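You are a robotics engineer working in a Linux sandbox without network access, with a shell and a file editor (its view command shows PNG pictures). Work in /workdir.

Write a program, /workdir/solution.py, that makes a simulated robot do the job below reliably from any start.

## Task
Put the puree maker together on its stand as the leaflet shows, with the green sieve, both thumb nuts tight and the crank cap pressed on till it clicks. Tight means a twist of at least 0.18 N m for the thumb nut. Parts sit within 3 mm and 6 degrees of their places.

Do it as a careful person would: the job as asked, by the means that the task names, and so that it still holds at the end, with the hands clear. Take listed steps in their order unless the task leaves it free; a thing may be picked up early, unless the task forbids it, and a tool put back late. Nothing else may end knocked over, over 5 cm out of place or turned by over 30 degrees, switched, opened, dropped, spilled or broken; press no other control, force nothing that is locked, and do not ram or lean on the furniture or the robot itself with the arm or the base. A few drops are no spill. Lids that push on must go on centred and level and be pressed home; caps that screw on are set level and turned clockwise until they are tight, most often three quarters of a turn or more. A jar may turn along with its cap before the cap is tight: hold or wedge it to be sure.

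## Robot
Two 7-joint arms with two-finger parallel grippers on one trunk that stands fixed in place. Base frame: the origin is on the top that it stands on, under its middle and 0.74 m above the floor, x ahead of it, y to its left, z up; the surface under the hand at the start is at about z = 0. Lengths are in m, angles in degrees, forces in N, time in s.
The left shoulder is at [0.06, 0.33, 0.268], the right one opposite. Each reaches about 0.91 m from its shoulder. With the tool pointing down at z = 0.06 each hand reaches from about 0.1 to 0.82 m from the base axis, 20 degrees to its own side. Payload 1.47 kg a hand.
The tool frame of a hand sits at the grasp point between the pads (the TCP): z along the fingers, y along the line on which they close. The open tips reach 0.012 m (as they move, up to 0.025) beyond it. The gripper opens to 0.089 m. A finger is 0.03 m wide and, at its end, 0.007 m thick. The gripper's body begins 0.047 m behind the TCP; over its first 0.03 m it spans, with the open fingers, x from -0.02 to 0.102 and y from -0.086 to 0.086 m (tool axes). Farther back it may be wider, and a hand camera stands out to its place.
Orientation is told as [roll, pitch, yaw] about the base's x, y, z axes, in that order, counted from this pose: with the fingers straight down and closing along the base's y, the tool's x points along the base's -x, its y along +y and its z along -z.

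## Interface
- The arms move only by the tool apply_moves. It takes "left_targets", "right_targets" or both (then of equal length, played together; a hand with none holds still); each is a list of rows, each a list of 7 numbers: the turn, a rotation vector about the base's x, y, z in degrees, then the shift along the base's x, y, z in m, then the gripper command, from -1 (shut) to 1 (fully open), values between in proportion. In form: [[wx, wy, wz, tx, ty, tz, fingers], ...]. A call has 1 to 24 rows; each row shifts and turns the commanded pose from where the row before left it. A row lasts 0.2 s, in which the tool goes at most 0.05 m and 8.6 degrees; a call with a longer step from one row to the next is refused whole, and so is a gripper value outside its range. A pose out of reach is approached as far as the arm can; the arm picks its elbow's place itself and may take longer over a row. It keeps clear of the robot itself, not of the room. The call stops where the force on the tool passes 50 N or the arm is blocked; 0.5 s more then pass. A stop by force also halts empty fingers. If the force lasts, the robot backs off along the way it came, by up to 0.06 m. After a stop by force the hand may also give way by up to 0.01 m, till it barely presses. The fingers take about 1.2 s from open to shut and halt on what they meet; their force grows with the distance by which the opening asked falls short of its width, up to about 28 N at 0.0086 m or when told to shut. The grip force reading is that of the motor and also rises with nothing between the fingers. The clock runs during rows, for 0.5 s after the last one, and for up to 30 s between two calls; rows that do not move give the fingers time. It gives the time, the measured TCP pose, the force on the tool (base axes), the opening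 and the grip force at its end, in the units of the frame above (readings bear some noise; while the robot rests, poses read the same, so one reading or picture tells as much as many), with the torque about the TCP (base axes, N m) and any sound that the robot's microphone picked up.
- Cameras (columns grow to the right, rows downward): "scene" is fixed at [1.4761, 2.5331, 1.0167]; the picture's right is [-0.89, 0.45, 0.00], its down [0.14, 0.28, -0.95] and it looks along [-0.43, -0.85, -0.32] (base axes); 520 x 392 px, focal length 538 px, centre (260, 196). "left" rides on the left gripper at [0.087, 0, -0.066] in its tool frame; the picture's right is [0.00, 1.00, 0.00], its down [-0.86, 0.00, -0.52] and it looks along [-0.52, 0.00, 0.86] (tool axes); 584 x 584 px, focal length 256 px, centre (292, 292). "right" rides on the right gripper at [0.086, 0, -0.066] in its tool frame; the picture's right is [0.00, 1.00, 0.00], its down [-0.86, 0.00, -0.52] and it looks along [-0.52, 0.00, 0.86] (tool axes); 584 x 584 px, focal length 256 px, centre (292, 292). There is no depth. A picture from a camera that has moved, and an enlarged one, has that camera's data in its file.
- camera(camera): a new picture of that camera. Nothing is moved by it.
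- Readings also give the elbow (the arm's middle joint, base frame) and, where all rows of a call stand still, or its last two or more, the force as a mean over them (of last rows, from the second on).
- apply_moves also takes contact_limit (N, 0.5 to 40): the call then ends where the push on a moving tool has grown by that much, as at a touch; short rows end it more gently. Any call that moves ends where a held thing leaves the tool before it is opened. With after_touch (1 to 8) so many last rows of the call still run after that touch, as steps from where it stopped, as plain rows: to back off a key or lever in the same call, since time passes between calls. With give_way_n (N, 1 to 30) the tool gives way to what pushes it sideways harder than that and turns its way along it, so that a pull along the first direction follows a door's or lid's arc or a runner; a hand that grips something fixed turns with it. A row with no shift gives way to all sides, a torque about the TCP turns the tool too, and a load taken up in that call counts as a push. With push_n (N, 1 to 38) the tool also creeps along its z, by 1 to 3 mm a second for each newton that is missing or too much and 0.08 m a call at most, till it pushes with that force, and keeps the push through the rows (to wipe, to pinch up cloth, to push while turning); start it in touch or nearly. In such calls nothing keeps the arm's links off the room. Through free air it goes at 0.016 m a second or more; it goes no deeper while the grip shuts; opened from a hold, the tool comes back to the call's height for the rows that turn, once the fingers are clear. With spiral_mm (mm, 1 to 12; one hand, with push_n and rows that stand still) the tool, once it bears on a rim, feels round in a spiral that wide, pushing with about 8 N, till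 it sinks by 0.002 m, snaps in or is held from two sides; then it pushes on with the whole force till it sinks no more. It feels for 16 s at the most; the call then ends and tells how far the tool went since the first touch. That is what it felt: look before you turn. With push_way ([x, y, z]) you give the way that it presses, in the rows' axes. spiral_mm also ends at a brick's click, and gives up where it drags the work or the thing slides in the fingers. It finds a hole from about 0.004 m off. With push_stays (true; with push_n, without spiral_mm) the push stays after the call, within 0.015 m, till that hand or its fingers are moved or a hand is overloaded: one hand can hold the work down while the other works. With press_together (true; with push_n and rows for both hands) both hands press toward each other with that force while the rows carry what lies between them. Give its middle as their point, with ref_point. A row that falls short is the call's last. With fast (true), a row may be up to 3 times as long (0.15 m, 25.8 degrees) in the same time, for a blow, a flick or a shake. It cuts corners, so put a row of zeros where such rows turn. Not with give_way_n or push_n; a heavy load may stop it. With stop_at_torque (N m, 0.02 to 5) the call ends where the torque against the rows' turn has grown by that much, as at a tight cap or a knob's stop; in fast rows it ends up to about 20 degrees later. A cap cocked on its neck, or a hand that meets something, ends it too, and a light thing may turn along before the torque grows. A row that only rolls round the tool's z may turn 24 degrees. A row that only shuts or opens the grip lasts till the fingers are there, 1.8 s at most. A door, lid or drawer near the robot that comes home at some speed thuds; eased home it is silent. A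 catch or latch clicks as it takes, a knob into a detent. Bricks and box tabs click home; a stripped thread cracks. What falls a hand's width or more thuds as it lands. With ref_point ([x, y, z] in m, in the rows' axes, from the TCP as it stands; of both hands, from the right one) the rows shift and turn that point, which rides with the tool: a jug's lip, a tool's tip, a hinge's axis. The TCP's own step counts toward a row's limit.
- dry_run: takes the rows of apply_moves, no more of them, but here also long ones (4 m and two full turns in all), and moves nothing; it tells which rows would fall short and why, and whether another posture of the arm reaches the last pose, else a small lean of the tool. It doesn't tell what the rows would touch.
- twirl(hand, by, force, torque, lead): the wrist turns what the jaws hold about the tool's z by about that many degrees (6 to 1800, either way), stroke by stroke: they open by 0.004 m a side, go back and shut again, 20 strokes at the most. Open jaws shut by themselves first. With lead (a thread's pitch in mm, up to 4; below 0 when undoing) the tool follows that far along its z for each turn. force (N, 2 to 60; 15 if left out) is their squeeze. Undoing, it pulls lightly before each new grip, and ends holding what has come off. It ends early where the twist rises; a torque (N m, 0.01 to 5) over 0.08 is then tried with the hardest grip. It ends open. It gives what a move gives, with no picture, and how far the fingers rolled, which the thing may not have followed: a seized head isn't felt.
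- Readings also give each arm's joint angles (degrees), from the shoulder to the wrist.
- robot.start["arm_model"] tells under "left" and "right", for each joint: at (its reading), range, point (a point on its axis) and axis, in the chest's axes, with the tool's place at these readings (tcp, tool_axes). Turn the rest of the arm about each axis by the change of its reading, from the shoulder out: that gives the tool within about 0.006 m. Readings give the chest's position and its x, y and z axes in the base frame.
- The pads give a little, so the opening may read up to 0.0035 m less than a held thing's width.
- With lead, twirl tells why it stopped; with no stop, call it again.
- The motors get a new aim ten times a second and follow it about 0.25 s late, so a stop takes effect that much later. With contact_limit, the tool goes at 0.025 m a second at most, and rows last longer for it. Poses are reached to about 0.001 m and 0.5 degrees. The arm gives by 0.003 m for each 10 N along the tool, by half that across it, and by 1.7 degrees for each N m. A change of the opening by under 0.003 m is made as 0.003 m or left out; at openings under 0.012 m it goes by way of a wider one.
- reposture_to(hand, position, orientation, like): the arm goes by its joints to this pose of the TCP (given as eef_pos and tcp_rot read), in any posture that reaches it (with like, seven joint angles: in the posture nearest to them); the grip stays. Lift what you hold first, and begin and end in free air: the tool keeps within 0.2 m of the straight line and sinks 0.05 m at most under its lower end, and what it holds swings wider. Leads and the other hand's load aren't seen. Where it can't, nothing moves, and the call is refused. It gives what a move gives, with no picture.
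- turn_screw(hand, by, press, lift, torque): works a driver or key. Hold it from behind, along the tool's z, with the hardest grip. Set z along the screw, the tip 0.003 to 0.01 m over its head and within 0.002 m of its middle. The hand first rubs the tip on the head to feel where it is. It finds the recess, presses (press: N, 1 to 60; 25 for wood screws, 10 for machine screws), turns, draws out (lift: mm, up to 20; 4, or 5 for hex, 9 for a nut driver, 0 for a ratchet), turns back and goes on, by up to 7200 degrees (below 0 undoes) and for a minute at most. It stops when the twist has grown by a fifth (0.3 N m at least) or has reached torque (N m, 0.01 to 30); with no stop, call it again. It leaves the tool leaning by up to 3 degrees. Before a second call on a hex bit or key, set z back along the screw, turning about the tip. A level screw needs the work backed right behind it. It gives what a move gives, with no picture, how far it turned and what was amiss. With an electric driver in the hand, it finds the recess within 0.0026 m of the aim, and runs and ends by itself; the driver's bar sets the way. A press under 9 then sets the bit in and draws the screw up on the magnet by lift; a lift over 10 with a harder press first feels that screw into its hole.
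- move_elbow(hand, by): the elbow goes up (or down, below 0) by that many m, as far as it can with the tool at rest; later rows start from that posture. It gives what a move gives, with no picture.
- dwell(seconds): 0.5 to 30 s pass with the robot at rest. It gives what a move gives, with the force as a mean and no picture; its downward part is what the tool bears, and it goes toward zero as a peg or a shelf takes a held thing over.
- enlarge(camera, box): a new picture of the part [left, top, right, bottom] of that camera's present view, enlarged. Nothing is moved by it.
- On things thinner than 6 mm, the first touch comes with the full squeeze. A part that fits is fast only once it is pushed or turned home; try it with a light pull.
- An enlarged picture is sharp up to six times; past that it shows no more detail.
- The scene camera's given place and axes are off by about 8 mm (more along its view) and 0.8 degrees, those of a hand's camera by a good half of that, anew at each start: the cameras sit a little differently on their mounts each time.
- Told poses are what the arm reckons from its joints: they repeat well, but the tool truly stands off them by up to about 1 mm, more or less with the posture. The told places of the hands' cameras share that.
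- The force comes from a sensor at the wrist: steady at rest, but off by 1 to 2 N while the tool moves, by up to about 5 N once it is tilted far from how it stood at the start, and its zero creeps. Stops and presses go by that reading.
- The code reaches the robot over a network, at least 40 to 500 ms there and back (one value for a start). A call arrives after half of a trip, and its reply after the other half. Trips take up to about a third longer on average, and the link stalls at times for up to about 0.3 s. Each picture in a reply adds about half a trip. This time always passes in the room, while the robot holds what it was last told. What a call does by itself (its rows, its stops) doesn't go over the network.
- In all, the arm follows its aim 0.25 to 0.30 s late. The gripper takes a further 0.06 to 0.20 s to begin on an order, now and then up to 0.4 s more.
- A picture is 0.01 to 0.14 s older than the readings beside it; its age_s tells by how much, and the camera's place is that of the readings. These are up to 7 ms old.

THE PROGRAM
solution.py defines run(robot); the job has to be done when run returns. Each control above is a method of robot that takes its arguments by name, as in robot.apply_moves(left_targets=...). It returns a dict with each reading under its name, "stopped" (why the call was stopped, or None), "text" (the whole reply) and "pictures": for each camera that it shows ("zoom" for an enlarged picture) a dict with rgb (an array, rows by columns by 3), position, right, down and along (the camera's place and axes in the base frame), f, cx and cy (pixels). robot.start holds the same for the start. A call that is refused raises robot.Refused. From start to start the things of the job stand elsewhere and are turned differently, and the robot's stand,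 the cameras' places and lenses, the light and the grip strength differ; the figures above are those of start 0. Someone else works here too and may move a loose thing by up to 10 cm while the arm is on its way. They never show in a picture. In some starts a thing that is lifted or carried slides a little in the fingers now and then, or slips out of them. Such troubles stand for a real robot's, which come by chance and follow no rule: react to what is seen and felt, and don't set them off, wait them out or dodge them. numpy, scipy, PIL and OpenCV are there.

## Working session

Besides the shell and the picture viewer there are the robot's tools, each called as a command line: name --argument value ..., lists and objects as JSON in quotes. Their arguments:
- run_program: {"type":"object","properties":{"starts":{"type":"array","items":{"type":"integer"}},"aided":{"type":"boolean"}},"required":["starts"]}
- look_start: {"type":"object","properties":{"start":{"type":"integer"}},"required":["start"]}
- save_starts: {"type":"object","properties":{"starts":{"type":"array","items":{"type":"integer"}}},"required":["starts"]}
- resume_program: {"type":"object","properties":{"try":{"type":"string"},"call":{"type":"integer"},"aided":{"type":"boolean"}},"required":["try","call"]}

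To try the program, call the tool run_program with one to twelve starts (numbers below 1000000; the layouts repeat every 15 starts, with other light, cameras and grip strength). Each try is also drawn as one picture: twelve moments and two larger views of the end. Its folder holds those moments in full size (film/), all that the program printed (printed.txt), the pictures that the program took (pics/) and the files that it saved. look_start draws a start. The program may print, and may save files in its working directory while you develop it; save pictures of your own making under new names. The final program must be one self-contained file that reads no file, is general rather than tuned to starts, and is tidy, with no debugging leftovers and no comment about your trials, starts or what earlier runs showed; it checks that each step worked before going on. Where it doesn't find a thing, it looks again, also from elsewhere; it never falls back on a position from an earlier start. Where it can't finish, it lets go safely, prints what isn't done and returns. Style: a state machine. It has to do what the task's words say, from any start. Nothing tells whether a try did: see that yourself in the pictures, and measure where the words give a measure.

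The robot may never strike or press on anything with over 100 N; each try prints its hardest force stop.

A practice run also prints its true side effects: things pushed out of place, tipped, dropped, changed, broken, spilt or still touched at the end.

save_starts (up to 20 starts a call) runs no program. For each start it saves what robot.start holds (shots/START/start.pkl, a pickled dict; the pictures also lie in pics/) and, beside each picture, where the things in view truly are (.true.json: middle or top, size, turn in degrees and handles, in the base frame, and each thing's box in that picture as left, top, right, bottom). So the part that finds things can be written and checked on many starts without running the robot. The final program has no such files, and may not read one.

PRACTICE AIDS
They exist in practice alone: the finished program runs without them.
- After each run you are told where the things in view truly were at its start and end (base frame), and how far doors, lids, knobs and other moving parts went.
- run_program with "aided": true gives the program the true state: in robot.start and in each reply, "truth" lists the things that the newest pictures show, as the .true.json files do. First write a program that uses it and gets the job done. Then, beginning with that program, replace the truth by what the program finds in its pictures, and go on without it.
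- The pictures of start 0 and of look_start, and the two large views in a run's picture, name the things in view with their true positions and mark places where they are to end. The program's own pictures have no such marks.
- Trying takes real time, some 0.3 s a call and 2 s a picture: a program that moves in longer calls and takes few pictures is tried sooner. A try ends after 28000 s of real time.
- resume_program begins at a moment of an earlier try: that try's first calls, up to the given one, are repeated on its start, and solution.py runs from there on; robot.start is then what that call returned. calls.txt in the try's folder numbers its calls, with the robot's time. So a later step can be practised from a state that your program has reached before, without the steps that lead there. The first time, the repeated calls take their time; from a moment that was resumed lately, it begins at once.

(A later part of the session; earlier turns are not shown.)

run_program --starts '[130,131,132,133,134,135,136,137,138,139,140,141]' --aided true

```text
start 130: the program ran to its end; ended at 351 s after 195 calls; force stops 0; side effects: none; picture: runs/026_start130/film.png
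truly, at the start (base frame, m): puree bowl middle [0.281, 0.401, 0.026], turned 26.0 degrees; puree hopper middle [0.517, 0.293, 0.025], turned -24.0 degrees; fine sieve middle [0.603, 0.534, 0.009], turned 86.0 degrees; puree paddle middle [0.177, 0.114, 0.045], turned -31.0 degrees; bridge bar middle [0.167, -0.182, 0.008], turned -13.0 degrees; puree crank middle [0.384, 0.035, 0.02], turned 77.0 degrees; thumb nut middle [0.347, 0.101, 0.009], turned 102.0 degrees; thumb nut middle [0.087, -0.066, 0.009], turned 85.0 degrees; crank cap middle [0.232, -0.035, 0.01], turned 179.0 degrees; leaflet middle [0.607, -0.016, 0.133], turned -130.0 degrees
truly, at the end (base frame, m): puree bowl middle [0.307, 0.195, 0.038], turned -20.0 degrees; puree hopper middle [0.307, 0.194, 0.093], turned -135.0 degrees; fine sieve middle [0.307, 0.194, 0.065], turned -161.0 degrees; puree paddle middle [0.177, 0.114, 0.045], turned -31.0 degrees; bridge bar middle [0.167, -0.182, 0.008], turned -13.0 degrees; puree crank middle [0.384, 0.035, 0.02], turned 77.0 degrees; thumb nut middle [0.3, 0.02, 0.009], turned 91.0 degrees; thumb nut middle [0.087, -0.066, 0.009], turned 85.0 degrees; crank cap middle [0.232, -0.035, 0.01], turned 179.0 degrees
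The green sieve slipped out of the fingers.
The green sieve was not found.
Not done: green sieve, paddle, bridge bar, first thumb nut, second thumb nut, crank, crank cap.

start 131: the program ran to its end; ended at 731 s after 420 calls; force stops 0; side effects: none; picture: runs/026_start131/film.png
truly, at the start (base frame, m): puree bowl middle [0.434, 0.118, 0.026], turned -147.0 degrees; puree hopper middle [0.546, 0.264, 0.025], turned -131.0 degrees; fine sieve middle [0.345, 0.397, 0.009], turned 51.0 degrees; puree paddle middle [0.331, 0.02, 0.044], turned 34.0 degrees; bridge bar middle [0.024, 0.139, 0.008], turned -22.0 degrees; puree crank middle [0.138, 0.062, 0.02], turned -151.0 degrees; thumb nut middle [0.199, -0.158, 0.009], turned 94.0 degrees; thumb nut middle [0.19, 0.287, 0.009], turned -158.0 degrees; crank cap middle [0.115, -0.083, 0.01], turned -94.0 degrees; leaflet middle [0.609, 0.007, 0.133], turned -127.0 degrees
truly, at the end (base frame, m): puree bowl middle [0.358, 0.19, 0.043], turned -110.0 degrees; puree hopper middle [0.546, 0.264, 0.025], turned -131.0 degrees; fine sieve middle [0.345, 0.397, 0.009], turned 51.0 degrees; puree paddle middle [0.331, 0.02, 0.044], turned 34.0 degrees; bridge bar middle [0.024, 0.139, 0.008], turned -22.0 degrees; puree crank middle [0.138, 0.062, 0.02], turned -151.0 degrees; thumb nut middle [0.199, -0.158, 0.009], turned 94.0 degrees; thumb nut middle [0.199, -0.022, 0.009], turned -90.0 degrees; crank cap middle [0.115, -0.083, 0.01], turned -94.0 degrees
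The bowl slipped out of the fingers.
Too many tries at the bowl.
Not done: bowl, hopper, green sieve, paddle, bridge bar, first thumb nut, second thumb nut, crank, crank cap.

start 132: the program ran to its end; ended at 517 s after 291 calls; force stops 0; side effects: none; picture: runs/026_start132/film.png
truly, at the start (base frame, m): puree bowl middle [0.171, -0.224, 0.026], turned -139.0 degrees; puree hopper middle [0.277, -0.023, 0.025], turned 75.0 degrees; fine sieve middle [0.091, -0.11, 0.009], turned -56.0 degrees; puree paddle middle [0.488, -0.23, 0.044], turned 4.0 degrees; bridge bar middle [0.382, -0.445, 0.008], turned 128.0 degrees; puree crank middle [0.597, -0.309, 0.02], turned 166.0 degrees; thumb nut middle [0.415, -0.159, 0.009], turned -42.0 degrees; thumb nut middle [0.311, -0.312, 0.009], turned 122.0 degrees; crank cap middle [0.697, -0.269, 0.01], turned 32.0 degrees; leaflet middle [0.569, 0.013, 0.133], turned -44.0 degrees
truly, at the end (base frame, m): puree bowl middle [0.302, -0.187, 0.038], turned -129.0 degrees; puree hopper middle [0.301, -0.188, 0.093], turned 135.0 degrees; fine sieve middle [0.297, -0.186, 0.088], turned -77.0 degrees; puree paddle middle [0.488, -0.23, 0.044], turned 4.0 degrees; bridge bar middle [0.382, -0.445, 0.008], turned 128.0 degrees; puree crank middle [0.597, -0.309, 0.02], turned 166.0 degrees; thumb nut middle [0.415, -0.159, 0.009], turned -42.0 degrees; thumb nut middle [0.478, -0.4, 0.009], turned 135.0 degrees; crank cap middle [0.697, -0.269, 0.01], turned 32.0 degrees
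The bowl slipped out of the fingers.
The hopper slipped out of the fingers.
The green sieve slipped out of the fingers.
The green sieve was not found.
Not done: green sieve, paddle, bridge bar, first thumb nut, second thumb nut, crank, crank cap.

start 133: the program ran to its end; ended at 1277 s after 598 calls; force stops 0; side effects: none; picture: runs/026_start133/film.png
truly, at the start (base frame, m): puree bowl middle [0.093, 0.167, 0.026], turned 174.0 degrees; puree hopper middle [0.353, 0.301, 0.025], turned -87.0 degrees; fine sieve middle [0.213, 0.404, 0.009], turned 91.0 degrees; puree paddle middle [0.312, -0.139, 0.044], turned 149.0 degrees; bridge bar middle [0.179, -0.118, 0.008], turned 80.0 degrees; puree crank middle [0.396, 0.124, 0.02], turned -33.0 degrees; thumb nut middle [0.077, -0.087, 0.009], turned -70.0 degrees; thumb nut middle [0.46, -0.139, 0.009], turned -78.0 degrees; crank cap middle [0.394, -0.303, 0.01], turned 91.0 degrees; leaflet middle [0.572, 0.185, 0.133], turned -89.0 degrees; coarse sieve middle [0.32, 0.515, 0.009], turned -90.0 degrees
truly, at the end (base frame, m): puree bowl middle [0.229, 0.105, 0.038], turned -139.0 degrees; puree hopper middle [0.231, 0.104, 0.093], turned -90.0 degrees; fine sieve middle [0.231, 0.105, 0.08], turned 60.0 degrees; puree paddle middle [0.23, 0.108, 0.118], turned 150.0 degrees; bridge bar middle [0.23, 0.105, 0.126], turned 90.0 degrees; puree crank middle [0.207, 0.092, 0.156], turned -150.0 degrees; thumb nut middle [0.23, 0.19, 0.134], turned 133.0 degrees; thumb nut middle [0.23, 0.02, 0.134], turned -41.0 degrees; crank cap middle [0.23, 0.106, 0.16], turned 150.0 degrees
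The bowl slipped out of the fingers.
The hopper slipped out of the fingers.
The first thumb nut slipped out of the fingers.
The second thumb nut slipped out of the fingers.
The crank cap slipped out of the fingers.
The puree maker is assembled.

start 134: the program ran to its end; ended at 600 s after 296 calls; force stops 0; side effects: fm paddle on the floor; picture: runs/026_start134/film.png
truly, at the start (base frame, m): puree bowl middle [0.375, 0.413, 0.026], turned -156.0 degrees; puree hopper middle [0.551, 0.262, 0.025], turned -132.0 degrees; fine sieve middle [0.46, 0.523, 0.009], turned -10.0 degrees; puree paddle middle [0.181, -0.155, 0.044], turned -133.0 degrees; bridge bar middle [0.117, -0.024, 0.008], turned 43.0 degrees; puree crank middle [0.325, 0.041, 0.02], turned -63.0 degrees; thumb nut middle [0.264, 0.306, 0.009], turned 9.0 degrees; thumb nut middle [0.397, 0.134, 0.009], turned 10.0 degrees; crank cap middle [0.157, 0.164, 0.01], turned -20.0 degrees; leaflet middle [0.555, -0.033, 0.133], turned -129.0 degrees
truly, at the end (base frame, m): puree bowl middle [0.307, 0.194, 0.038], turned 157.0 degrees; puree hopper middle [0.307, 0.194, 0.093], turned 45.0 degrees; fine sieve middle [0.307, 0.194, 0.08], turned -61.0 degrees; puree paddle middle [1.101, -0.484, -0.719], turned 21.0 degrees; bridge bar middle [0.117, -0.024, 0.008], turned 43.0 degrees; puree crank middle [0.327, 0.04, 0.02], turned -61.0 degrees; thumb nut middle [0.261, -0.02, 0.009], turned -1.0 degrees; thumb nut middle [0.397, 0.134, 0.009], turned 10.0 degrees; crank cap middle [0.157, 0.164, 0.01], turned -20.0 degrees
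The green sieve slipped out of the fingers.
The paddle slipped out of the fingers.
The paddle was not found.
Not done: paddle, bridge bar, first thumb nut, second thumb nut, crank, crank cap.

start 135: the program ran to its end; ended at 525 s after 308 calls; force stops 0; side effects: none; picture: runs/026_start135/film.png
truly, at the start (base frame, m): puree bowl middle [0.314, 0.38, 0.026], turned -173.0 degrees; puree hopper middle [0.495, 0.289, 0.025], turned -141.0 degrees; fine sieve middle [0.417, 0.519, 0.009], turned -38.0 degrees; puree paddle middle [0.209, 0.256, 0.044], turned 144.0 degrees; bridge bar middle [0.276, -0.131, 0.008], turned -47.0 degrees; puree crank middle [0.057, 0.093, 0.02], turned 144.0 degrees; thumb nut middle [0.299, 0.061, 0.009], turned -39.0 degrees; thumb nut middle [0.175, 0.153, 0.009], turned -40.0 degrees; leaflet middle [0.555, -0.036, 0.133], turned -141.0 degrees; coarse sieve middle [0.661, 0.421, 0.009], turned -135.0 degrees
truly, at the end (base frame, m): puree bowl middle [0.308, 0.194, 0.038], turned 141.0 degrees; puree hopper middle [0.303, 0.199, 0.096], turned 45.0 degrees; fine sieve middle [0.301, 0.201, 0.084], turned -97.0 degrees; puree paddle middle [0.311, 0.195, 0.12], turned 97.0 degrees; bridge bar middle [0.334, 0.154, 0.114], turned 42.0 degrees; puree crank middle [0.057, 0.093, 0.02], turned 144.0 degrees; thumb nut middle [0.299, 0.061, 0.009], turned -39.0 degrees; thumb nut middle [0.241, 0.019, 0.009], turned -91.0 degrees; crank cap middle [0.135, 0.118, 0.01], turned 51.0 degrees
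The hopper slipped out of the fingers.
The bridge bar slipped out of the fingers.
The bridge bar was not found.
Not done: bridge bar, first thumb nut, second thumb nut, crank, crank cap.

start 136: the program ran to its end; ended at 782 s after 451 calls; force stops 0; side effects: none; picture: runs/026_start136/film.png
truly, at the start (base frame, m): puree bowl middle [0.104, -0.128, 0.026], turned 87.0 degrees; puree hopper middle [0.287, -0.029, 0.025], turned -115.0 degrees; fine sieve middle [0.223, -0.292, 0.009], turned 65.0 degrees; puree paddle middle [0.456, -0.222, 0.044], turned -158.0 degrees; bridge bar middle [0.459, -0.451, 0.008], turned -79.0 degrees; puree crank middle [0.539, -0.302, 0.02], turned -128.0 degrees; thumb nut middle [0.633, -0.351, 0.009], turned 162.0 degrees; thumb nut middle [0.445, -0.075, 0.009], turned -76.0 degrees; crank cap middle [0.395, -0.135, 0.01], turned 54.0 degrees; leaflet middle [0.503, 0.08, 0.133], turned -45.0 degrees
truly, at the end (base frame, m): puree bowl middle [0.302, -0.186, 0.038], turned 42.0 degrees; puree hopper middle [0.3, -0.186, 0.093], turned -45.0 degrees; fine sieve middle [0.3, -0.187, 0.08], turned 58.0 degrees; puree paddle middle [0.299, -0.186, 0.118], turned -164.0 degrees; bridge bar middle [0.301, -0.188, 0.118], turned -45.0 degrees; puree crank middle [0.539, -0.302, 0.02], turned -128.0 degrees; thumb nut middle [0.633, -0.351, 0.009], turned 162.0 degrees; thumb nut middle [0.316, -0.163, 0.085], turned -13.0 degrees; crank cap middle [0.395, -0.135, 0.01], turned 54.0 degrees
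The green sieve slipped out of the fingers.
The bridge bar slipped out of the fingers.
The first thumb nut slipped out of the fingers.
The first thumb nut was not found.
Not done: first thumb nut, second thumb nut, crank, crank cap.

start 137: the program ran to its end; ended at 426 s after 272 calls; force stops 0; side effects: none; picture: runs/026_start137/film.png
truly, at the start (base frame, m): puree bowl middle [0.336, 0.438, 0.026], turned -8.0 degrees; puree hopper middle [0.526, 0.31, 0.025], turned -124.0 degrees; fine sieve middle [0.473, 0.505, 0.009], turned -8.0 degrees; puree paddle middle [0.266, 0.02, 0.044], turned 32.0 degrees; bridge bar middle [0.093, 0.021, 0.008], turned -44.0 degrees; puree crank middle [0.159, 0.17, 0.02], turned -155.0 degrees; thumb nut middle [0.282, -0.165, 0.009], turned 80.0 degrees; thumb nut middle [0.353, 0.049, 0.009], turned 89.0 degrees; crank cap middle [0.398, 0.098, 0.01], turned 150.0 degrees; leaflet middle [0.628, 0.006, 0.133], turned -139.0 degrees
truly, at the end (base frame, m): puree bowl middle [0.309, 0.195, 0.038], turned -75.0 degrees; puree hopper middle [0.307, 0.195, 0.093], turned -135.0 degrees; fine sieve middle [0.308, 0.194, 0.08], turned -52.0 degrees; puree paddle middle [0.309, 0.192, 0.118], turned -13.0 degrees; bridge bar middle [0.309, 0.194, 0.126], turned -150.0 degrees; puree crank middle [0.159, 0.17, 0.02], turned -155.0 degrees; thumb nut middle [0.282, -0.165, 0.009], turned 80.0 degrees; thumb nut middle [0.353, 0.049, 0.009], turned 89.0 degrees; crank cap middle [0.398, 0.098, 0.01], turned 150.0 degrees
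The bowl slipped out of the fingers.
The bridge bar slipped out of the fingers.
The bridge bar was not found.
Not done: bridge bar, first thumb nut, second thumb nut, crank, crank cap.

start 138: the program ran to its end; ended at 491 s after 297 calls; force stops 0; side effects: none; picture: runs/026_start138/film.png
truly, at the start (base frame, m): puree bowl middle [0.196, 0.412, 0.026], turned -168.0 degrees; puree hopper middle [0.374, 0.412, 0.025], turned -89.0 degrees; fine sieve middle [0.08, 0.591, 0.009], turned -35.0 degrees; puree paddle middle [0.401, 0.241, 0.044], turned -13.0 degrees; bridge bar middle [0.052, 0.168, 0.008], turned 38.0 degrees; puree crank middle [0.277, -0.106, 0.02], turned 47.0 degrees; thumb nut middle [0.364, 0.164, 0.009], turned -13.0 degrees; thumb nut middle [0.274, 0.066, 0.009], turned 15.0 degrees; crank cap middle [0.136, 0.028, 0.01], turned -124.0 degrees; coarse sieve middle [0.32, 0.615, 0.009], turned -90.0 degrees; leaflet middle [0.589, 0.151, 0.133], turned -94.0 degrees
truly, at the end (base frame, m): puree bowl middle [0.231, 0.205, 0.038], turned 125.0 degrees; puree hopper middle [0.131, 0.167, 0.033], turned -130.0 degrees; fine sieve middle [0.08, 0.591, 0.009], turned -35.0 degrees; puree paddle middle [0.401, 0.241, 0.044], turned -13.0 degrees; bridge bar middle [0.052, 0.168, 0.008], turned 39.0 degrees; puree crank middle [0.277, -0.106, 0.02], turned 47.0 degrees; thumb nut middle [0.364, 0.164, 0.009], turned -13.0 degrees; thumb nut middle [0.361, 0.059, 0.009], turned -1.0 degrees; crank cap middle [0.136, 0.028, 0.01], turned -124.0 degrees
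The hopper slipped out of the fingers.
The hopper was not found.
Not done: hopper, green sieve, paddle, bridge bar, first thumb nut, second thumb nut, crank, crank cap.

start 139: the program ran to its end; ended at 317 s after 162 calls; force stops 0; side effects: none; picture: runs/026_start139/film.png
truly, at the start (base frame, m): puree bowl middle [0.36, -0.065, 0.026], turned -165.0 degrees; puree hopper middle [0.238, 0.072, 0.025], turned -44.0 degrees; fine sieve middle [0.099, -0.165, 0.009], turned -111.0 degrees; puree paddle middle [0.435, -0.308, 0.044], turned 172.0 degrees; bridge bar middle [0.303, -0.456, 0.008], turned 157.0 degrees; puree crank middle [0.478, -0.434, 0.02], turned -26.0 degrees; thumb nut middle [0.177, -0.297, 0.009], turned -109.0 degrees; thumb nut middle [0.541, -0.199, 0.009], turned -16.0 degrees; crank cap middle [0.586, -0.225, 0.01], turned 162.0 degrees; leaflet middle [0.547, 0.043, 0.133], turned -49.0 degrees
truly, at the end (base frame, m): puree bowl middle [0.355, -0.1, 0.043], turned 139.0 degrees; puree hopper middle [0.238, 0.072, 0.025], turned -44.0 degrees; fine sieve middle [0.099, -0.165, 0.009], turned -111.0 degrees; puree paddle middle [0.435, -0.308, 0.044], turned 172.0 degrees; bridge bar middle [0.303, -0.456, 0.008], turned 157.0 degrees; puree crank middle [0.478, -0.434, 0.02], turned -26.0 degrees; thumb nut middle [0.359, -0.399, 0.009], turned -134.0 degrees; thumb nut middle [0.541, -0.199, 0.009], turned -16.0 degrees; crank cap middle [0.586, -0.225, 0.01], turned 162.0 degrees
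The bowl slipped out of the fingers.
The bowl was not found.
Not done: bowl, hopper, green sieve, paddle, bridge bar, first thumb nut, second thumb nut, crank, crank cap.

start 140: the program ran to its end; ended at 1276 s after 674 calls; force stops 0; side effects: none; picture: runs/026_start140/film.png
truly, at the start (base frame, m): puree bowl middle [0.439, 0.361, 0.026], turned -140.0 degrees; puree hopper middle [0.543, 0.266, 0.025], turned -133.0 degrees; fine sieve middle [0.511, 0.506, 0.009], turned -92.0 degrees; puree paddle middle [0.244, 0.034, 0.044], turned -21.0 degrees; bridge bar middle [0.171, -0.088, 0.008], turned 142.0 degrees; puree crank middle [0.097, 0.141, 0.02], turned 90.0 degrees; thumb nut middle [0.314, 0.321, 0.009], turned 1.0 degrees; thumb nut middle [0.428, 0.185, 0.009], turned 124.0 degrees; crank cap middle [0.331, 0.095, 0.01], turned -166.0 degrees; leaflet middle [0.556, 0.007, 0.133], turned -135.0 degrees; coarse sieve middle [0.661, 0.421, 0.009], turned -135.0 degrees
truly, at the end (base frame, m): puree bowl middle [0.308, 0.193, 0.038], turned 18.0 degrees; puree hopper middle [0.307, 0.195, 0.093], turned 45.0 degrees; fine sieve middle [0.307, 0.195, 0.08], turned -138.0 degrees; puree paddle middle [0.308, 0.193, 0.118], turned -14.0 degrees; bridge bar middle [0.307, 0.195, 0.126], turned -135.0 degrees; puree crank middle [0.097, 0.141, 0.02], turned 90.0 degrees; thumb nut middle [0.289, 0.246, 0.021], turned 14.0 degrees; thumb nut middle [0.368, 0.255, 0.134], turned 95.0 degrees; crank cap middle [0.139, 0.042, 0.01], turned -165.0 degrees
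The bowl slipped out of the fingers.
The hopper slipped out of the fingers.
The hopper slipped out of the fingers.
The first thumb nut slipped out of the fingers.
The second thumb nut slipped out of the fingers.
The second thumb nut was not found.
Not done: second thumb nut, crank, crank cap.

start 141: the program ran to its end; ended at 672 s after 408 calls; force stops 0; side effects: none; picture: runs/026_start141/film.png
truly, at the start (base frame, m): puree bowl middle [0.395, -0.084, 0.026], turned -130.0 degrees; puree hopper middle [0.238, 0.05, 0.025], turned 146.0 degrees; fine sieve middle [0.004, -0.141, 0.009], turned 23.0 degrees; puree paddle middle [0.49, -0.166, 0.044], turned -110.0 degrees; bridge bar middle [0.354, -0.421, 0.008], turned 13.0 degrees; puree crank middle [0.627, -0.266, 0.02], turned -166.0 degrees; thumb nut middle [0.195, -0.234, 0.009], turned -29.0 degrees; thumb nut middle [0.483, -0.327, 0.009], turned 166.0 degrees; crank cap middle [0.52, -0.466, 0.01], turned -74.0 degrees; leaflet middle [0.535, 0.082, 0.133], turned -39.0 degrees
truly, at the end (base frame, m): puree bowl middle [0.3, -0.187, 0.038], turned -157.0 degrees; puree hopper middle [0.301, -0.188, 0.093], turned 135.0 degrees; fine sieve middle [0.301, -0.188, 0.08], turned -65.0 degrees; puree paddle middle [0.3, -0.189, 0.118], turned -45.0 degrees; bridge bar middle [0.301, -0.187, 0.126], turned 135.0 degrees; puree crank middle [0.627, -0.266, 0.02], turned -166.0 degrees; thumb nut middle [0.483, -0.327, 0.009], turned 166.0 degrees; crank cap middle [0.52, -0.466, 0.01], turned -74.0 degrees
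The bowl slipped out of the fingers.
The paddle slipped out of the fingers.
The first thumb nut slipped out of the fingers.
The first thumb nut was not found.
Not done: first thumb nut, second thumb nut, crank, crank cap.
```

```bash
cd /workdir && ls && wc -l src/*.py
```

```text
build.py
c1.py
c2.py
core.py
dev.py
dims.py
dl.py
dl.sh
ed.py
g1.py
g2.py
g3.py
g4.py
kin.py
kin2.py
lg.sh
lib0.py
log.txt
mont.py
o1.py
o10.py
o11.py
o12.py
o13.py
o14.py
o15.py
o16.py
o17.py
o18.py
o19.py
o2.py
o20.py
o21.py
o22.py
o23.py
o24.py
o25.py
o26.py
o27.py
o28.py
o29.py
o3.py
o30.py
o31.py
o32.py
o33.py
o34.py
o35.py
o36.py
o37.py
o38.py
o39.py
o4.py
o5.py
o6.py
o7.py
o8.py
o9.py
off.py
pics
runs
rv.py
shots
show_truth.py
sm.py
solution.py
src
start0
t_dev.py
t_drop.py
t_drop2.py
t_hop.py
t_miss.py
t_probe.py
t_slip.py
t_survey.py
t_track.py
t_twist.py
tmp
v1.py
v2.py
   97 src/a_base.py
   92 src/b_kin.py
  215 src/c_shape.py
  173 src/d_view.py
  201 src/e_scene.py
  130 src/f_hand.py
  346 src/g_plan.py
  496 src/h_job.py
 1750 total
```

```bash
cd /workdir && cat src/h_job.py
```

```text
# ---------------------------------------------------------------- the job

IN_HAND = (0.0007, 0.0005, 0.0004, 0.006, 0.012, 0.008, 0.03)
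SLID = (0.0008, 0.0005, 0.0015, 0.008, 0.03, 0.01, 0.03)
ON_STAND = (0.002, 0.002, 0.001, 0.01, 0.01, 0.05)
FINE = (0.004, 0.002, 0.001, 0.0005)
LEAST_QUALITY = {PADDLE: 0.3, BAR: 0.4}  # On the stand, other parts hide or match many of their edges.
RIM_HELD, PLAY = (BOWL, HOPPER), 3  # These sit so many times less exactly in the fingers, and swing easily.
LOOKOUTS = list(product((0.2, 0.45), (-0.45, -0.15, 0.15, 0.45), (0, 180)))
NUT_TORQUE, THREAD_PITCH_MM, CAP_FORCE = 0.3, 1.25, 30
HARD, MOST_TRIES = 25, 30  # A plan that costs more is a last resort.


class Trouble(Exception):
    """A step cannot be finished."""


class Job:
    """The state machine: each state is a method that returns the next one, or None at the end."""

    def __init__(self, robot):
        self.robot, self.hands = robot, []
        self.hands += [Hand(robot, side, self.hands) for side in SIDES]
        self.scene = Scene([hand.arm.shoulder[:2] for hand in self.hands])
        self.todo = list(STEPS)
        self.hand = self.hands[1]
        self.views, self.set_aside = [], []
        self.plan = self.held = None
        self.tries = self.doubts = 0

    def run(self):
        state = self.survey
        try:
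            while state:
                state = state()
        except (Trouble, self.robot.Refused) as trouble:
            print(trouble)
            if self.held:
                self.let_go()
        self.park(self.hand)
        missing = [step.name for step in self.todo if step.yaws]
        print("Not done: " + ", ".join(missing) + "." if missing else "The puree maker is assembled.")

    @property
    def step(self):
        return self.todo[0]

    @property
    def thing(self):
        return self.scene[self.step.name]

    def count_try(self, what):
        self.tries += 1
        if self.tries > MOST_TRIES:
            raise Trouble(f"Too many tries at the {what}.")

    # Getting about

    def rise(self, hand):
        """Bring a hand high above the table, sideways too if the other arm is in the way."""
        if hand.pose.p[2] < ALOFT - 0.01:
            shifts = np.concatenate([[0 * UP], *(disc(radius, 0.0, sides=8) for radius in (0.05, 0.1))])
            goals = [aloft(hand, hand.pose).shifted(shift) for shift in shifts]
            hand.move(next(filter(hand.can_follow, goals), goals[0]))

    def park(self, hand):
        self.rise(hand)
        return hand.reposture(PARKED[hand.side])

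    def travel(self, hand, q):
        """Bring a hand to a posture high above the table, with the other one out of the way."""
        if self.hand is not hand:
            self.park(self.hand)
        self.hand = hand
        self.rise(hand)
        return hand.reposture(q) or self.park(hand) and hand.reposture(q)

    def lookouts(self, near):
        """Views of the table from all over it, those close to a point first."""
        for x, y, yaw in sorted(LOOKOUTS, key=lambda spot: norm(spot[:2] - near[:2])):
            q, _, hand = min(((*posture_for(hand, tool_at((x, y, ALOFT), rad(yaw))), hand) for hand in self.hands),
                             key=lambda choice: choice[1] + (choice[2] is not self.hand))
            if q is not None and self.travel(hand, q):
                yield hand.look()

    def let_go(self):
        """Lower a held part till it bears on something, open the fingers and draw back."""
        if self.held:
            lowest = (self.hand.pose @ self.held)(self.thing.shape.corners)[:, 2].min()
            self.hand.touch(self.hand.pose.shifted(-(lowest + 0.002) * UP))
        self.open_up()

    def open_up(self):
        self.held = None
        self.hand.set_opening(self.plan.grasp.opening)
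        self.hand.move(backed(self.hand.pose, HOVER if self.plan.grasp.rough else BACK_OFF))

    # Measuring

    @property
    def gripping(self):
        grasp, width = self.plan.grasp, self.hand.width
        return 0.004 < width < grasp.width + 0.01 if grasp.rough else abs(width - grasp.width) < 0.003

    def measure(self, guess, *options):
        """The part's pose near a guess and the quality of that fit, from a close look."""
        shape = self.thing.shape
        return locate(shape, [self.hand.look(guess(shape.cloud))], guess, *options)

    def measure_held(self):
        """Find how the part sits in the fingers, and give the angle by which it has swung since last measured.

        It counts as slid only where that fits clearly better.
        """
        hand, shape = self.hand, self.thing.shape
        view = hand.look((hand.pose @ self.held)(shape.cloud))
        frame, pads = view.camera.inverse() @ hand.pose, Pose((0, 0, 0.015))
        down, play = unit(-hand.pose.R[2] * (1, 0, 1)), PLAY if shape in RIM_HELD else 1

        def attempt(spread, slide, swing, spin):
            def held(x):
                change = nudge(x[:6] + (*(slide * down), 0, swing, 0))
                return pads @ change @ pads.inverse() @ self.held @ spin @ Pose.level(0, 0, 0, x[6])

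            x, quality = fit(shape, [view], lambda x, _: frame @ held(x), play * np.array(spread), FINE)
            return quality - 4 * abs(slide + x[2]) - 0.2 * abs(swing + x[4]), held(x)

        found = [(0.35, self.held)] + [attempt(IN_HAND, 0, 0, spin) for spin in shape.spins]
        if max(score for score, _ in found) < 0.7:
            swings = rad([0, -7, 7, -14, 14] if shape in (BAR, CRANK, *RIM_HELD) else [0])
            starts = product(np.arange(0, 0.016, 0.003), swings, shape.spins)
            found += [(score - 0.12, held) for score, held in (attempt(SLID, *start) for start in starts)]
        score, held = max(found, key=lambda item: item[0])
        note("  held", hand.width, score, (held.p - self.held.p) * 1000, deg(rotvec(held.R @ self.held.R.T)), len(found))
        swung, self.held = norm(rotvec(held.R @ self.held.R.T)), held
        return swung

    # States: getting to know the table

    def survey(self):
        """Look over the table with both hands and find the stand and the leaflet."""
        scene, self.views = self.scene, []
        self.count_try("stand")
        for hand in self.hands:
            hand.grip = 1.0
            hand.move(hand.pose.at_height(0.42))
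        for hand in self.hands:
            views = [hand.look() for way in (60, 5, -50)
                     if self.travel(hand, rad([way * SIDES[hand.side], -55, 0, 133, 0, 71, 0]))]
            hand.balance(views)
            self.views += views
        more = self.lookouts(np.array([0.3, 0]))
        while not scene.find_stand(self.views):
            self.views.append(next(more, None))
            if self.views[-1] is None:
                raise Trouble("The stand and its leaflet were not found.")
        return self.calibrate

    def calibrate(self):
        """Fit each camera's mount, and the stand as that arm sees it, from views all round."""
        scene, stand = self.scene, self.scene.stand
        for hand in self.hands[::-1]:
            out = stand.pose.p - hand.arm.shoulder
            poses = [tool_at(stand.pose.p + z * UP, np.arctan2(out[1], out[0]) + np.pi + rad(way))
                     for way, z in ((-120, 0.34), (-120, 0.3), (-40, 0.21), (40, 0.3), (120, 0.21))]
            q, _ = posture_for(hand, poses[0])
            if q is None or not self.travel(hand, q):
                return self.survey
            views = []
            for pose in poses[1:]:
                hand.move(pose)
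                views.append(hand.look(stand.pose(STAND.cloud), 0.02))
            guess = scene.search(stand, views[:1], [views[0].open_table()], stand.pose.p, 0.03) or stand.pose
            guess = Pose.level(*guess.p[:2], 0, stand.pose.yaw + wrap(guess.yaw - stand.pose.yaw, np.pi))
            x, quality = fit(
                STAND, views, lambda x, view: (view.told @ nudge(x)).inverse() @ guess @ Pose.level(*x[6:8], 0, x[8]),
                [0.004] * 3 + [0.008] * 3 + [0.01, 0.01, 0.03], (0.016, 0.012, 0.008, 0.004, 0.002, 0.001, 0.001))
            note("cal", hand.side, x[:6] * 1000, (guess @ Pose.level(*x[6:8], 0, x[8])).p * 1000, deg(guess.yaw + x[8]), quality)
            if quality < 0.55:
                return self.survey
            hand.mount, hand.stand = nudge(x), guess @ Pose.level(*x[6:8], 0, x[8])
            stand.pose = hand.stand
        scene.update(self.views)
        self.todo[:0], self.tries = early_steps(scene, self.hands), 0
        note("missing", [t.name for t in scene.things if t.pose is None], "early", [s.name for s in self.todo if not s.yaws])
        return self.choose

    def search(self):
        """Look for the part anew, from above where the hand is and then from other places."""
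        self.thing.pose = self.thing.rest = None
        self.rise(self.hand)
        for view in chain([self.hand.look()], self.lookouts(self.hand.pose.p)):
            self.scene.update([view])
            note("  search", self.thing.pose and self.thing.pose.p)
            if self.thing.pose:
                return self.examine
        raise Trouble(f"The {self.step.name} was not found.")

    def examine(self):
        """Look closely from several sides to tell which way up the part lies, or that it is something else."""
        thing, shape = self.thing, self.thing.shape
        self.count_try(thing.name)
        views = [hand.look(thing.cloud, 0.035) for hand, q in viewpoints(thing, self.scene, self.hands)
                 if self.travel(hand, q)]
        if not views:
            raise Trouble(f"The {thing.name} lies out of reach.")
        score, pose, rest = self.scene.match(shape, shape.rests, views, [view.open_table() for view in views],
                                             thing.middle, 0.025, shape.cell / 2)
        note("  EXAMINE", len(views), score, rest.tip, rest.roll, pose.p, deg(pose.yaw))
        if score < 0.55:
            thing.false_spots.append(thing.cloud)
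            return self.search
        thing.pose, thing.rest = pose, rest
        if not rest.tip:
            refined, quality = locate(shape, views, pose)
            thing.pose = refined if quality > 0.4 else pose
        return self.choose

    # States: fetching a part

    def choose(self):
        """Plan how to take the part; where that is hard, set aside a neighbour or draw the part into the open."""
        self.count_try(self.step.name)
        if self.thing.pose is None:
            return self.search
        planner = Planner(self.step, self.scene, self.hands)
        self.plan = planner.best()
        if self.plan is None or self.plan.cost > HARD:
            if not self.step.yaws:
                return self.next_step
            if self.make_room():
                return self.choose
            self.plan = planner.first_of(planner.shiftings()) or self.plan
        return self.approach if self.plan else self.search

    def make_room(self):
        """Put first a step that sets aside a neighbour of the part, each at most once; False if there is none."""
        def gap(step):
            other = self.scene[step.name]
            if other is self.thing or other.pose is None or other.mounted or other in self.set_aside:
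                return np.inf
            return norm(other.cloud - self.thing.middle).min()

        for step in sorted(STEPS, key=gap):
            aside = replace(step, yaws=())
            if gap(step) < 0.1 and Planner(aside, self.scene, self.hands).best():
                note("  ROOM", step.name, gap(step))
                self.set_aside.append(self.scene[step.name])
                self.todo.insert(0, aside)
                return True
        return False

    def approach(self):
        """Go to above the part and look whether it and its neighbours still lie as planned for."""
        plan, hand = self.plan, self.plan.hand
        if not (hand is self.hand and abs(hand.q - plan.stage).max() < rad(12) or self.travel(hand, plan.stage)):
            return self.shun(plan.pick)
        hand.set_opening(plan.grasp.opening)
        note(self.step.name.upper(), hand.side, "cost", plan.cost, "FALLEN", deg(self.thing.pose.tilt), deg(plan.goal.tilt), "lean", 180 - deg((self.thing.pose @ plan.grasp.tool).tilt), plan.grasp.width, plan.goal.p, deg(plan.pick).round().astype(int), deg(plan.place).round().astype(int)) if plan.grasp.rough else None
        if plan.grasp.rough:
            return self.relay
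        moved = self.scene.update([hand.look()])
        note(self.step.name.upper(), hand.side, "cost", plan.cost, "aside" * plan.aside, int(plan.grasp.cost * 10), deg(plan.pick).round().astype(int), deg(plan.place).round().astype(int), ["MOVED " + t.name for t in moved])
        return self.choose if moved else self.rehearse

    def shun(self, posture):
        """Try again, if possible in another way."""
        note("  shun", "pick" if posture is self.plan.pick else "place")
        self.plan.hand.shunned.append(posture)
        return self.choose

    def route(self, start, held, lead=()):
        """A way for the held part to above its goal that the arm can follow, and leave again; else None."""
        hand, plan = self.hand, self.plan
        down = plan.goal @ held.inverse()
        end, out = down.shifted((self.entry + 0.012) * UP), backed(down, BACK_OFF)
        paths = carry_paths(plan, start, end, held, self.thing.shape, self.scene.obstacles(but=self.thing))
        return next((path for path in paths if hand.can_follow(*lead, *path, down, out, aloft(hand, out))), None)

    def rehearse(self):
        """Make sure that the arm can go the whole way before it takes the part."""
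        plan = self.plan
        tool = self.thing.pose @ plan.grasp.tool
        lead = backed(tool, HOVER), tool, tool.shifted(LIFT * UP)
        if not self.hand.can_follow(*lead, tool.shifted(0.1 * UP)):
            return self.shun(plan.pick)
        return self.grasp if self.route(lead[-1], plan.grasp.tool.inverse(), lead) else self.shun(plan.place)

    def descend(self, tool):
        """Go down round a part, feeling for anything in the way; True if the hand got there."""
        hand = self.hand
        if any(hand.touch(backed(tool, distance)) for distance in (0.01, 0.0)) or not hand.near(tool, 0.003, 2):
            note("  blocked", tool.inverse()(hand.pose.p) * 1000, deg(rotvec(hand.pose.R @ tool.R.T)), hand.force)
            hand.shunned.append(self.plan.pick)
            return False
        return True

    def relay(self):
        """Take a part that lies badly, turn it high above the table, lay it down, and see how it lies then."""
        hand, plan = self.hand, self.plan
        tool, goal = self.thing.pose @ plan.grasp.tool, plan.goal @ plan.grasp.tool
        hover = backed(tool, HOVER)
        over, cost = posture_for(hand, aloft(hand, goal).shifted(0.04 * UP), plan.place)
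        if cost > 20:
            return self.shun(plan.place)
        if not (hand.can_follow(hover, tool, hover, aloft(hand, hover)) and hand.move(hover)):
            return self.shun(plan.pick)
        if self.descend(tool):
            hand.set_opening(0)
            note("  TURN", hand.width)
        if self.gripping:
            self.held = plan.grasp.tool.inverse()
            hand.move(tool.shifted(0.005 * UP), hover, step=0.02)
            for q, high, low in ((over, goal.shifted(0.1 * UP), goal.shifted(LIFT * UP)), (plan.stage, hover, tool)):
                if (self.travel(hand, q) and hand.can_follow(high, low, backed(low, HOVER))
                        and hand.move(high) and not hand.touch(low)):
                    break
                hand.shunned.append(plan.place)
        self.let_go()
        return self.search

    def grasp(self):
        """Measure the part from close by, go down round it and close the fingers."""
        hand, thing, plan = self.hand, self.thing, self.plan
        tool = thing.pose @ plan.grasp.tool
        if not hand.move(backed(tool, HOVER)):
            return self.shun(plan.pick)
        pose, quality = self.measure(thing.pose)
        note("  hover", (pose.p - thing.pose.p)[:2] * 1000, deg(wrap(pose.yaw - thing.pose.yaw)), quality)
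        if quality < 0.4:
            self.doubts += 1
            return self.shun(plan.pick) if self.doubts % 2 else self.search
        thing.pose, tool = pose, pose @ plan.grasp.tool
        if self.descend(tool):
            found, quality = self.measure(pose, PLANAR, FINE)
            note("  down", (found.p - pose.p)[:2] * 1000, deg(wrap(found.yaw - pose.yaw)), quality)
            if quality > 0.35 and norm(found.p - pose.p) < 0.004:
                off_centre = tool.R[:, 1] * ((hand.pose.p - tool.p) @ tool.R[:, 1])
                self.held = hand.pose.inverse() @ pose.shifted(off_centre)
                hand.set_opening(0)
                if self.gripping:
                    return self.lift
                note("  missed", hand.width)
        self.open_up()
        return self.choose

    def lift(self):
        """Lift the part and see that it has come along."""
        self.hand.move(self.hand.pose.shifted(LIFT * UP), step=0.02)
        return self.carry if self.gripping else self.lost

    def carry(self):
        """Bring the part to above its goal."""
        hand, plan = self.hand, self.plan
        self.measure_held()
        path = self.route(hand.pose, self.held)
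        if path:
            hand.move(*path, step=0.03)
        note("  carried", path and hand.near(path[-1], 0.004, 2.5), path and (path[0] @ self.held).p[2], deg(hand.q - plan.place).round().astype(int))
        if not self.gripping:
            return self.lost
        return self.seat if path and hand.near(path[-1], 0.01, 5) else self.put_back

    def put_back(self):
        """Bring the part back to where it lay, to take it anew."""
        plan = self.plan
        note("  put back")
        if plan.goal is self.thing.pose:
            raise Trouble(f"The {self.step.name} cannot be brought back.")
        plan.hand.shunned.append(plan.place)
        self.plan = replace(plan, goal=self.thing.pose, aside=True, pick=self.hand.q, place=plan.pick)
        return self.carry

    def lost(self):
        """The part has left the fingers: feel for it at its place if it was right above that, else look for it."""
        hand, plan = self.hand, self.plan
        print(f"The {self.step.name} slipped out of the fingers.")
        note("  LOST", hand.pose.p, hand.width)
        self.held = None
        hand.set_opening(plan.grasp.opening)
        above = norm((hand.pose.p - (plan.goal @ plan.grasp.tool).p)[:2]) < 0.01
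        return self.retake if above and not plan.aside else self.search

    def retake(self):
        """Draw out a part that lies loose at its place, to put it on afresh."""
        hand, plan = self.hand, self.plan
        self.count_try(self.step.name)
        tool = plan.goal.shifted(self.step.rest * UP) @ plan.grasp.tool
        if hand.move(backed(tool, BACK_OFF)):
            hand.touch(tool)
            hand.set_opening(0)
        note("  RETAKE", tool.inverse()(hand.pose.p) * 1000, hand.width)
        if not self.gripping:
            self.open_up()
            return self.search
        self.held = plan.grasp.tool.inverse()
        hand.move(hand.pose.shifted((self.entry + 0.012) * UP), step=0.01)
        return self.put_back if self.gripping else self.lost

    # States: putting it on

    @property
    def entry(self):
        return 0.004 if self.plan.aside else self.step.entry

    def seat(self):
        """Lower the part onto its place, feeling round for the way in where it bears too soon."""
        hand, plan, shape, top = self.hand, self.plan, self.thing.shape, self.hand.pose
        rest, gently = (0, False) if plan.aside else (self.step.rest, shape in RIM_HELD)
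        for _ in range(3):
            self.measure_held()
            tool = plan.goal.shifted(rest * UP) @ self.held.inverse()
            hand.move(tool.shifted((self.entry - rest + 0.01) * UP), step=0.02)
            hand.sound = None
            if self.gripping:
                hand.touch(tool.shifted(-0.003 * UP), gently)
            note("  touch", (hand.pose.p - tool.p) * 1000, hand.force)
            if not self.gripping:
                return self.lost
            if plan.aside:
                return self.release
            for _ in range(1 + gently):
                if hand.pose.p[2] - tool.p[2] > 0.002:
                    hand.stay(4, push_n=3 if gently else 10, spiral_mm=3, push_way=[0, 0, -1])
                    hand.touch(hand.pose.at_height(min(hand.pose.p[2], tool.p[2] - 0.003)), gently)
                    note("  SPIRAL", (hand.pose.p - tool.p) * 1000, hand.force)
            if hand.pose.p[2] - tool.p[2] < 0.003 and not (gently and self.measure_held() > rad(4)):
                return {NUT: self.tighten, CAP: self.press}.get(shape, self.release)
            hand.move(hand.pose.at_height(tool.p[2] + self.entry - rest), top, step=0.01)
        return self.put_back if self.gripping else self.lost

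    def tighten(self):
        """Run the thumb nut down its stud until the twist is reached."""
        hand = self.hand
        self.held = None
        for _ in range(7):
            hand.call("twirl", hand=hand.side, by=1800, force=15, torque=NUT_TORQUE, lead=THREAD_PITCH_MM)
            note("  twirl", (hand.pose.p - (self.plan.goal @ self.plan.grasp.tool).p) * 1000, deg(hand.q[6]), hand.width, hand.force)
            if "rose to the torque" in (hand.reply["stopped"] or ""):
                return self.release
            if hand.width < 0.015:
                return self.lost
        self.open_up()
        raise Trouble(f"The {self.step.name} does not get tight.")

    def press(self):
        """Press the cap on till it clicks."""
        hand = self.hand
        tool = self.plan.goal @ self.held.inverse()
        hand.stay(12, push_n=CAP_FORCE, push_way=[0, 0, -1])
        note("  press", (hand.pose.p - tool.p) * 1000, hand.force)
        hand.move(hand.pose.shifted(0.0003 * max(hand.force[2], 0) * UP))
        if hand.sound:
            return self.release
        hand.move(hand.pose.at_height(tool.p[2] + self.entry + 0.012), step=0.01)
        self.count_try(self.step.name)
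        return self.seat if self.gripping else self.lost

    def release(self):
        """Let go, draw back and check that the part sits where it should, from further sides if need be."""
        hand, plan, thing = self.hand, self.plan, self.thing
        self.open_up()
        if plan.aside:
            found, quality = self.measure(plan.goal)
            thing.pose = found if quality > 0.4 else plan.goal
            return self.choose if self.step.yaws else self.next_step
        shape, play = (thing.shape.above(0.01), PLAY) if thing.shape in RIM_HELD else (thing.shape, 1)
        views = []
        for spin in rad([0, 70, -70]):
            pose = Pose(hand.pose.p, turn(2, spin) @ (plan.goal @ plan.grasp.tool).R)
            if spin and not (hand.can_follow(pose) and hand.move(pose)):
                continue
            views.append(hand.look(plan.goal(shape.cloud)))
            found, quality = locate(shape, views, plan.goal, play * np.array(ON_STAND), FINE)
            note("  check", plan.goal.inverse()(found.p) * 1000, deg(rotvec(plan.goal.R.T @ found.R)), quality)
            if quality > LEAST_QUALITY.get(shape, 0.5) and norm(found.p - plan.goal.p) < 0.004 and found.tilt < rad(3):
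                thing.pose, thing.mounted = plan.goal, True
                return self.next_step
        if thing.shape in (NUT, CAP):
            raise Trouble(f"The {self.step.name} is fast, but not seen in its place.")
        return self.retake

    def next_step(self):
        self.todo.pop(0)
        self.tries = self.doubts = 0
        for hand in self.hands:
            hand.shunned.clear()
        if not self.todo:
            return None
        return self.examine if self.thing.rest.tip else self.choose


def run(robot):
    Job(robot).run()
```

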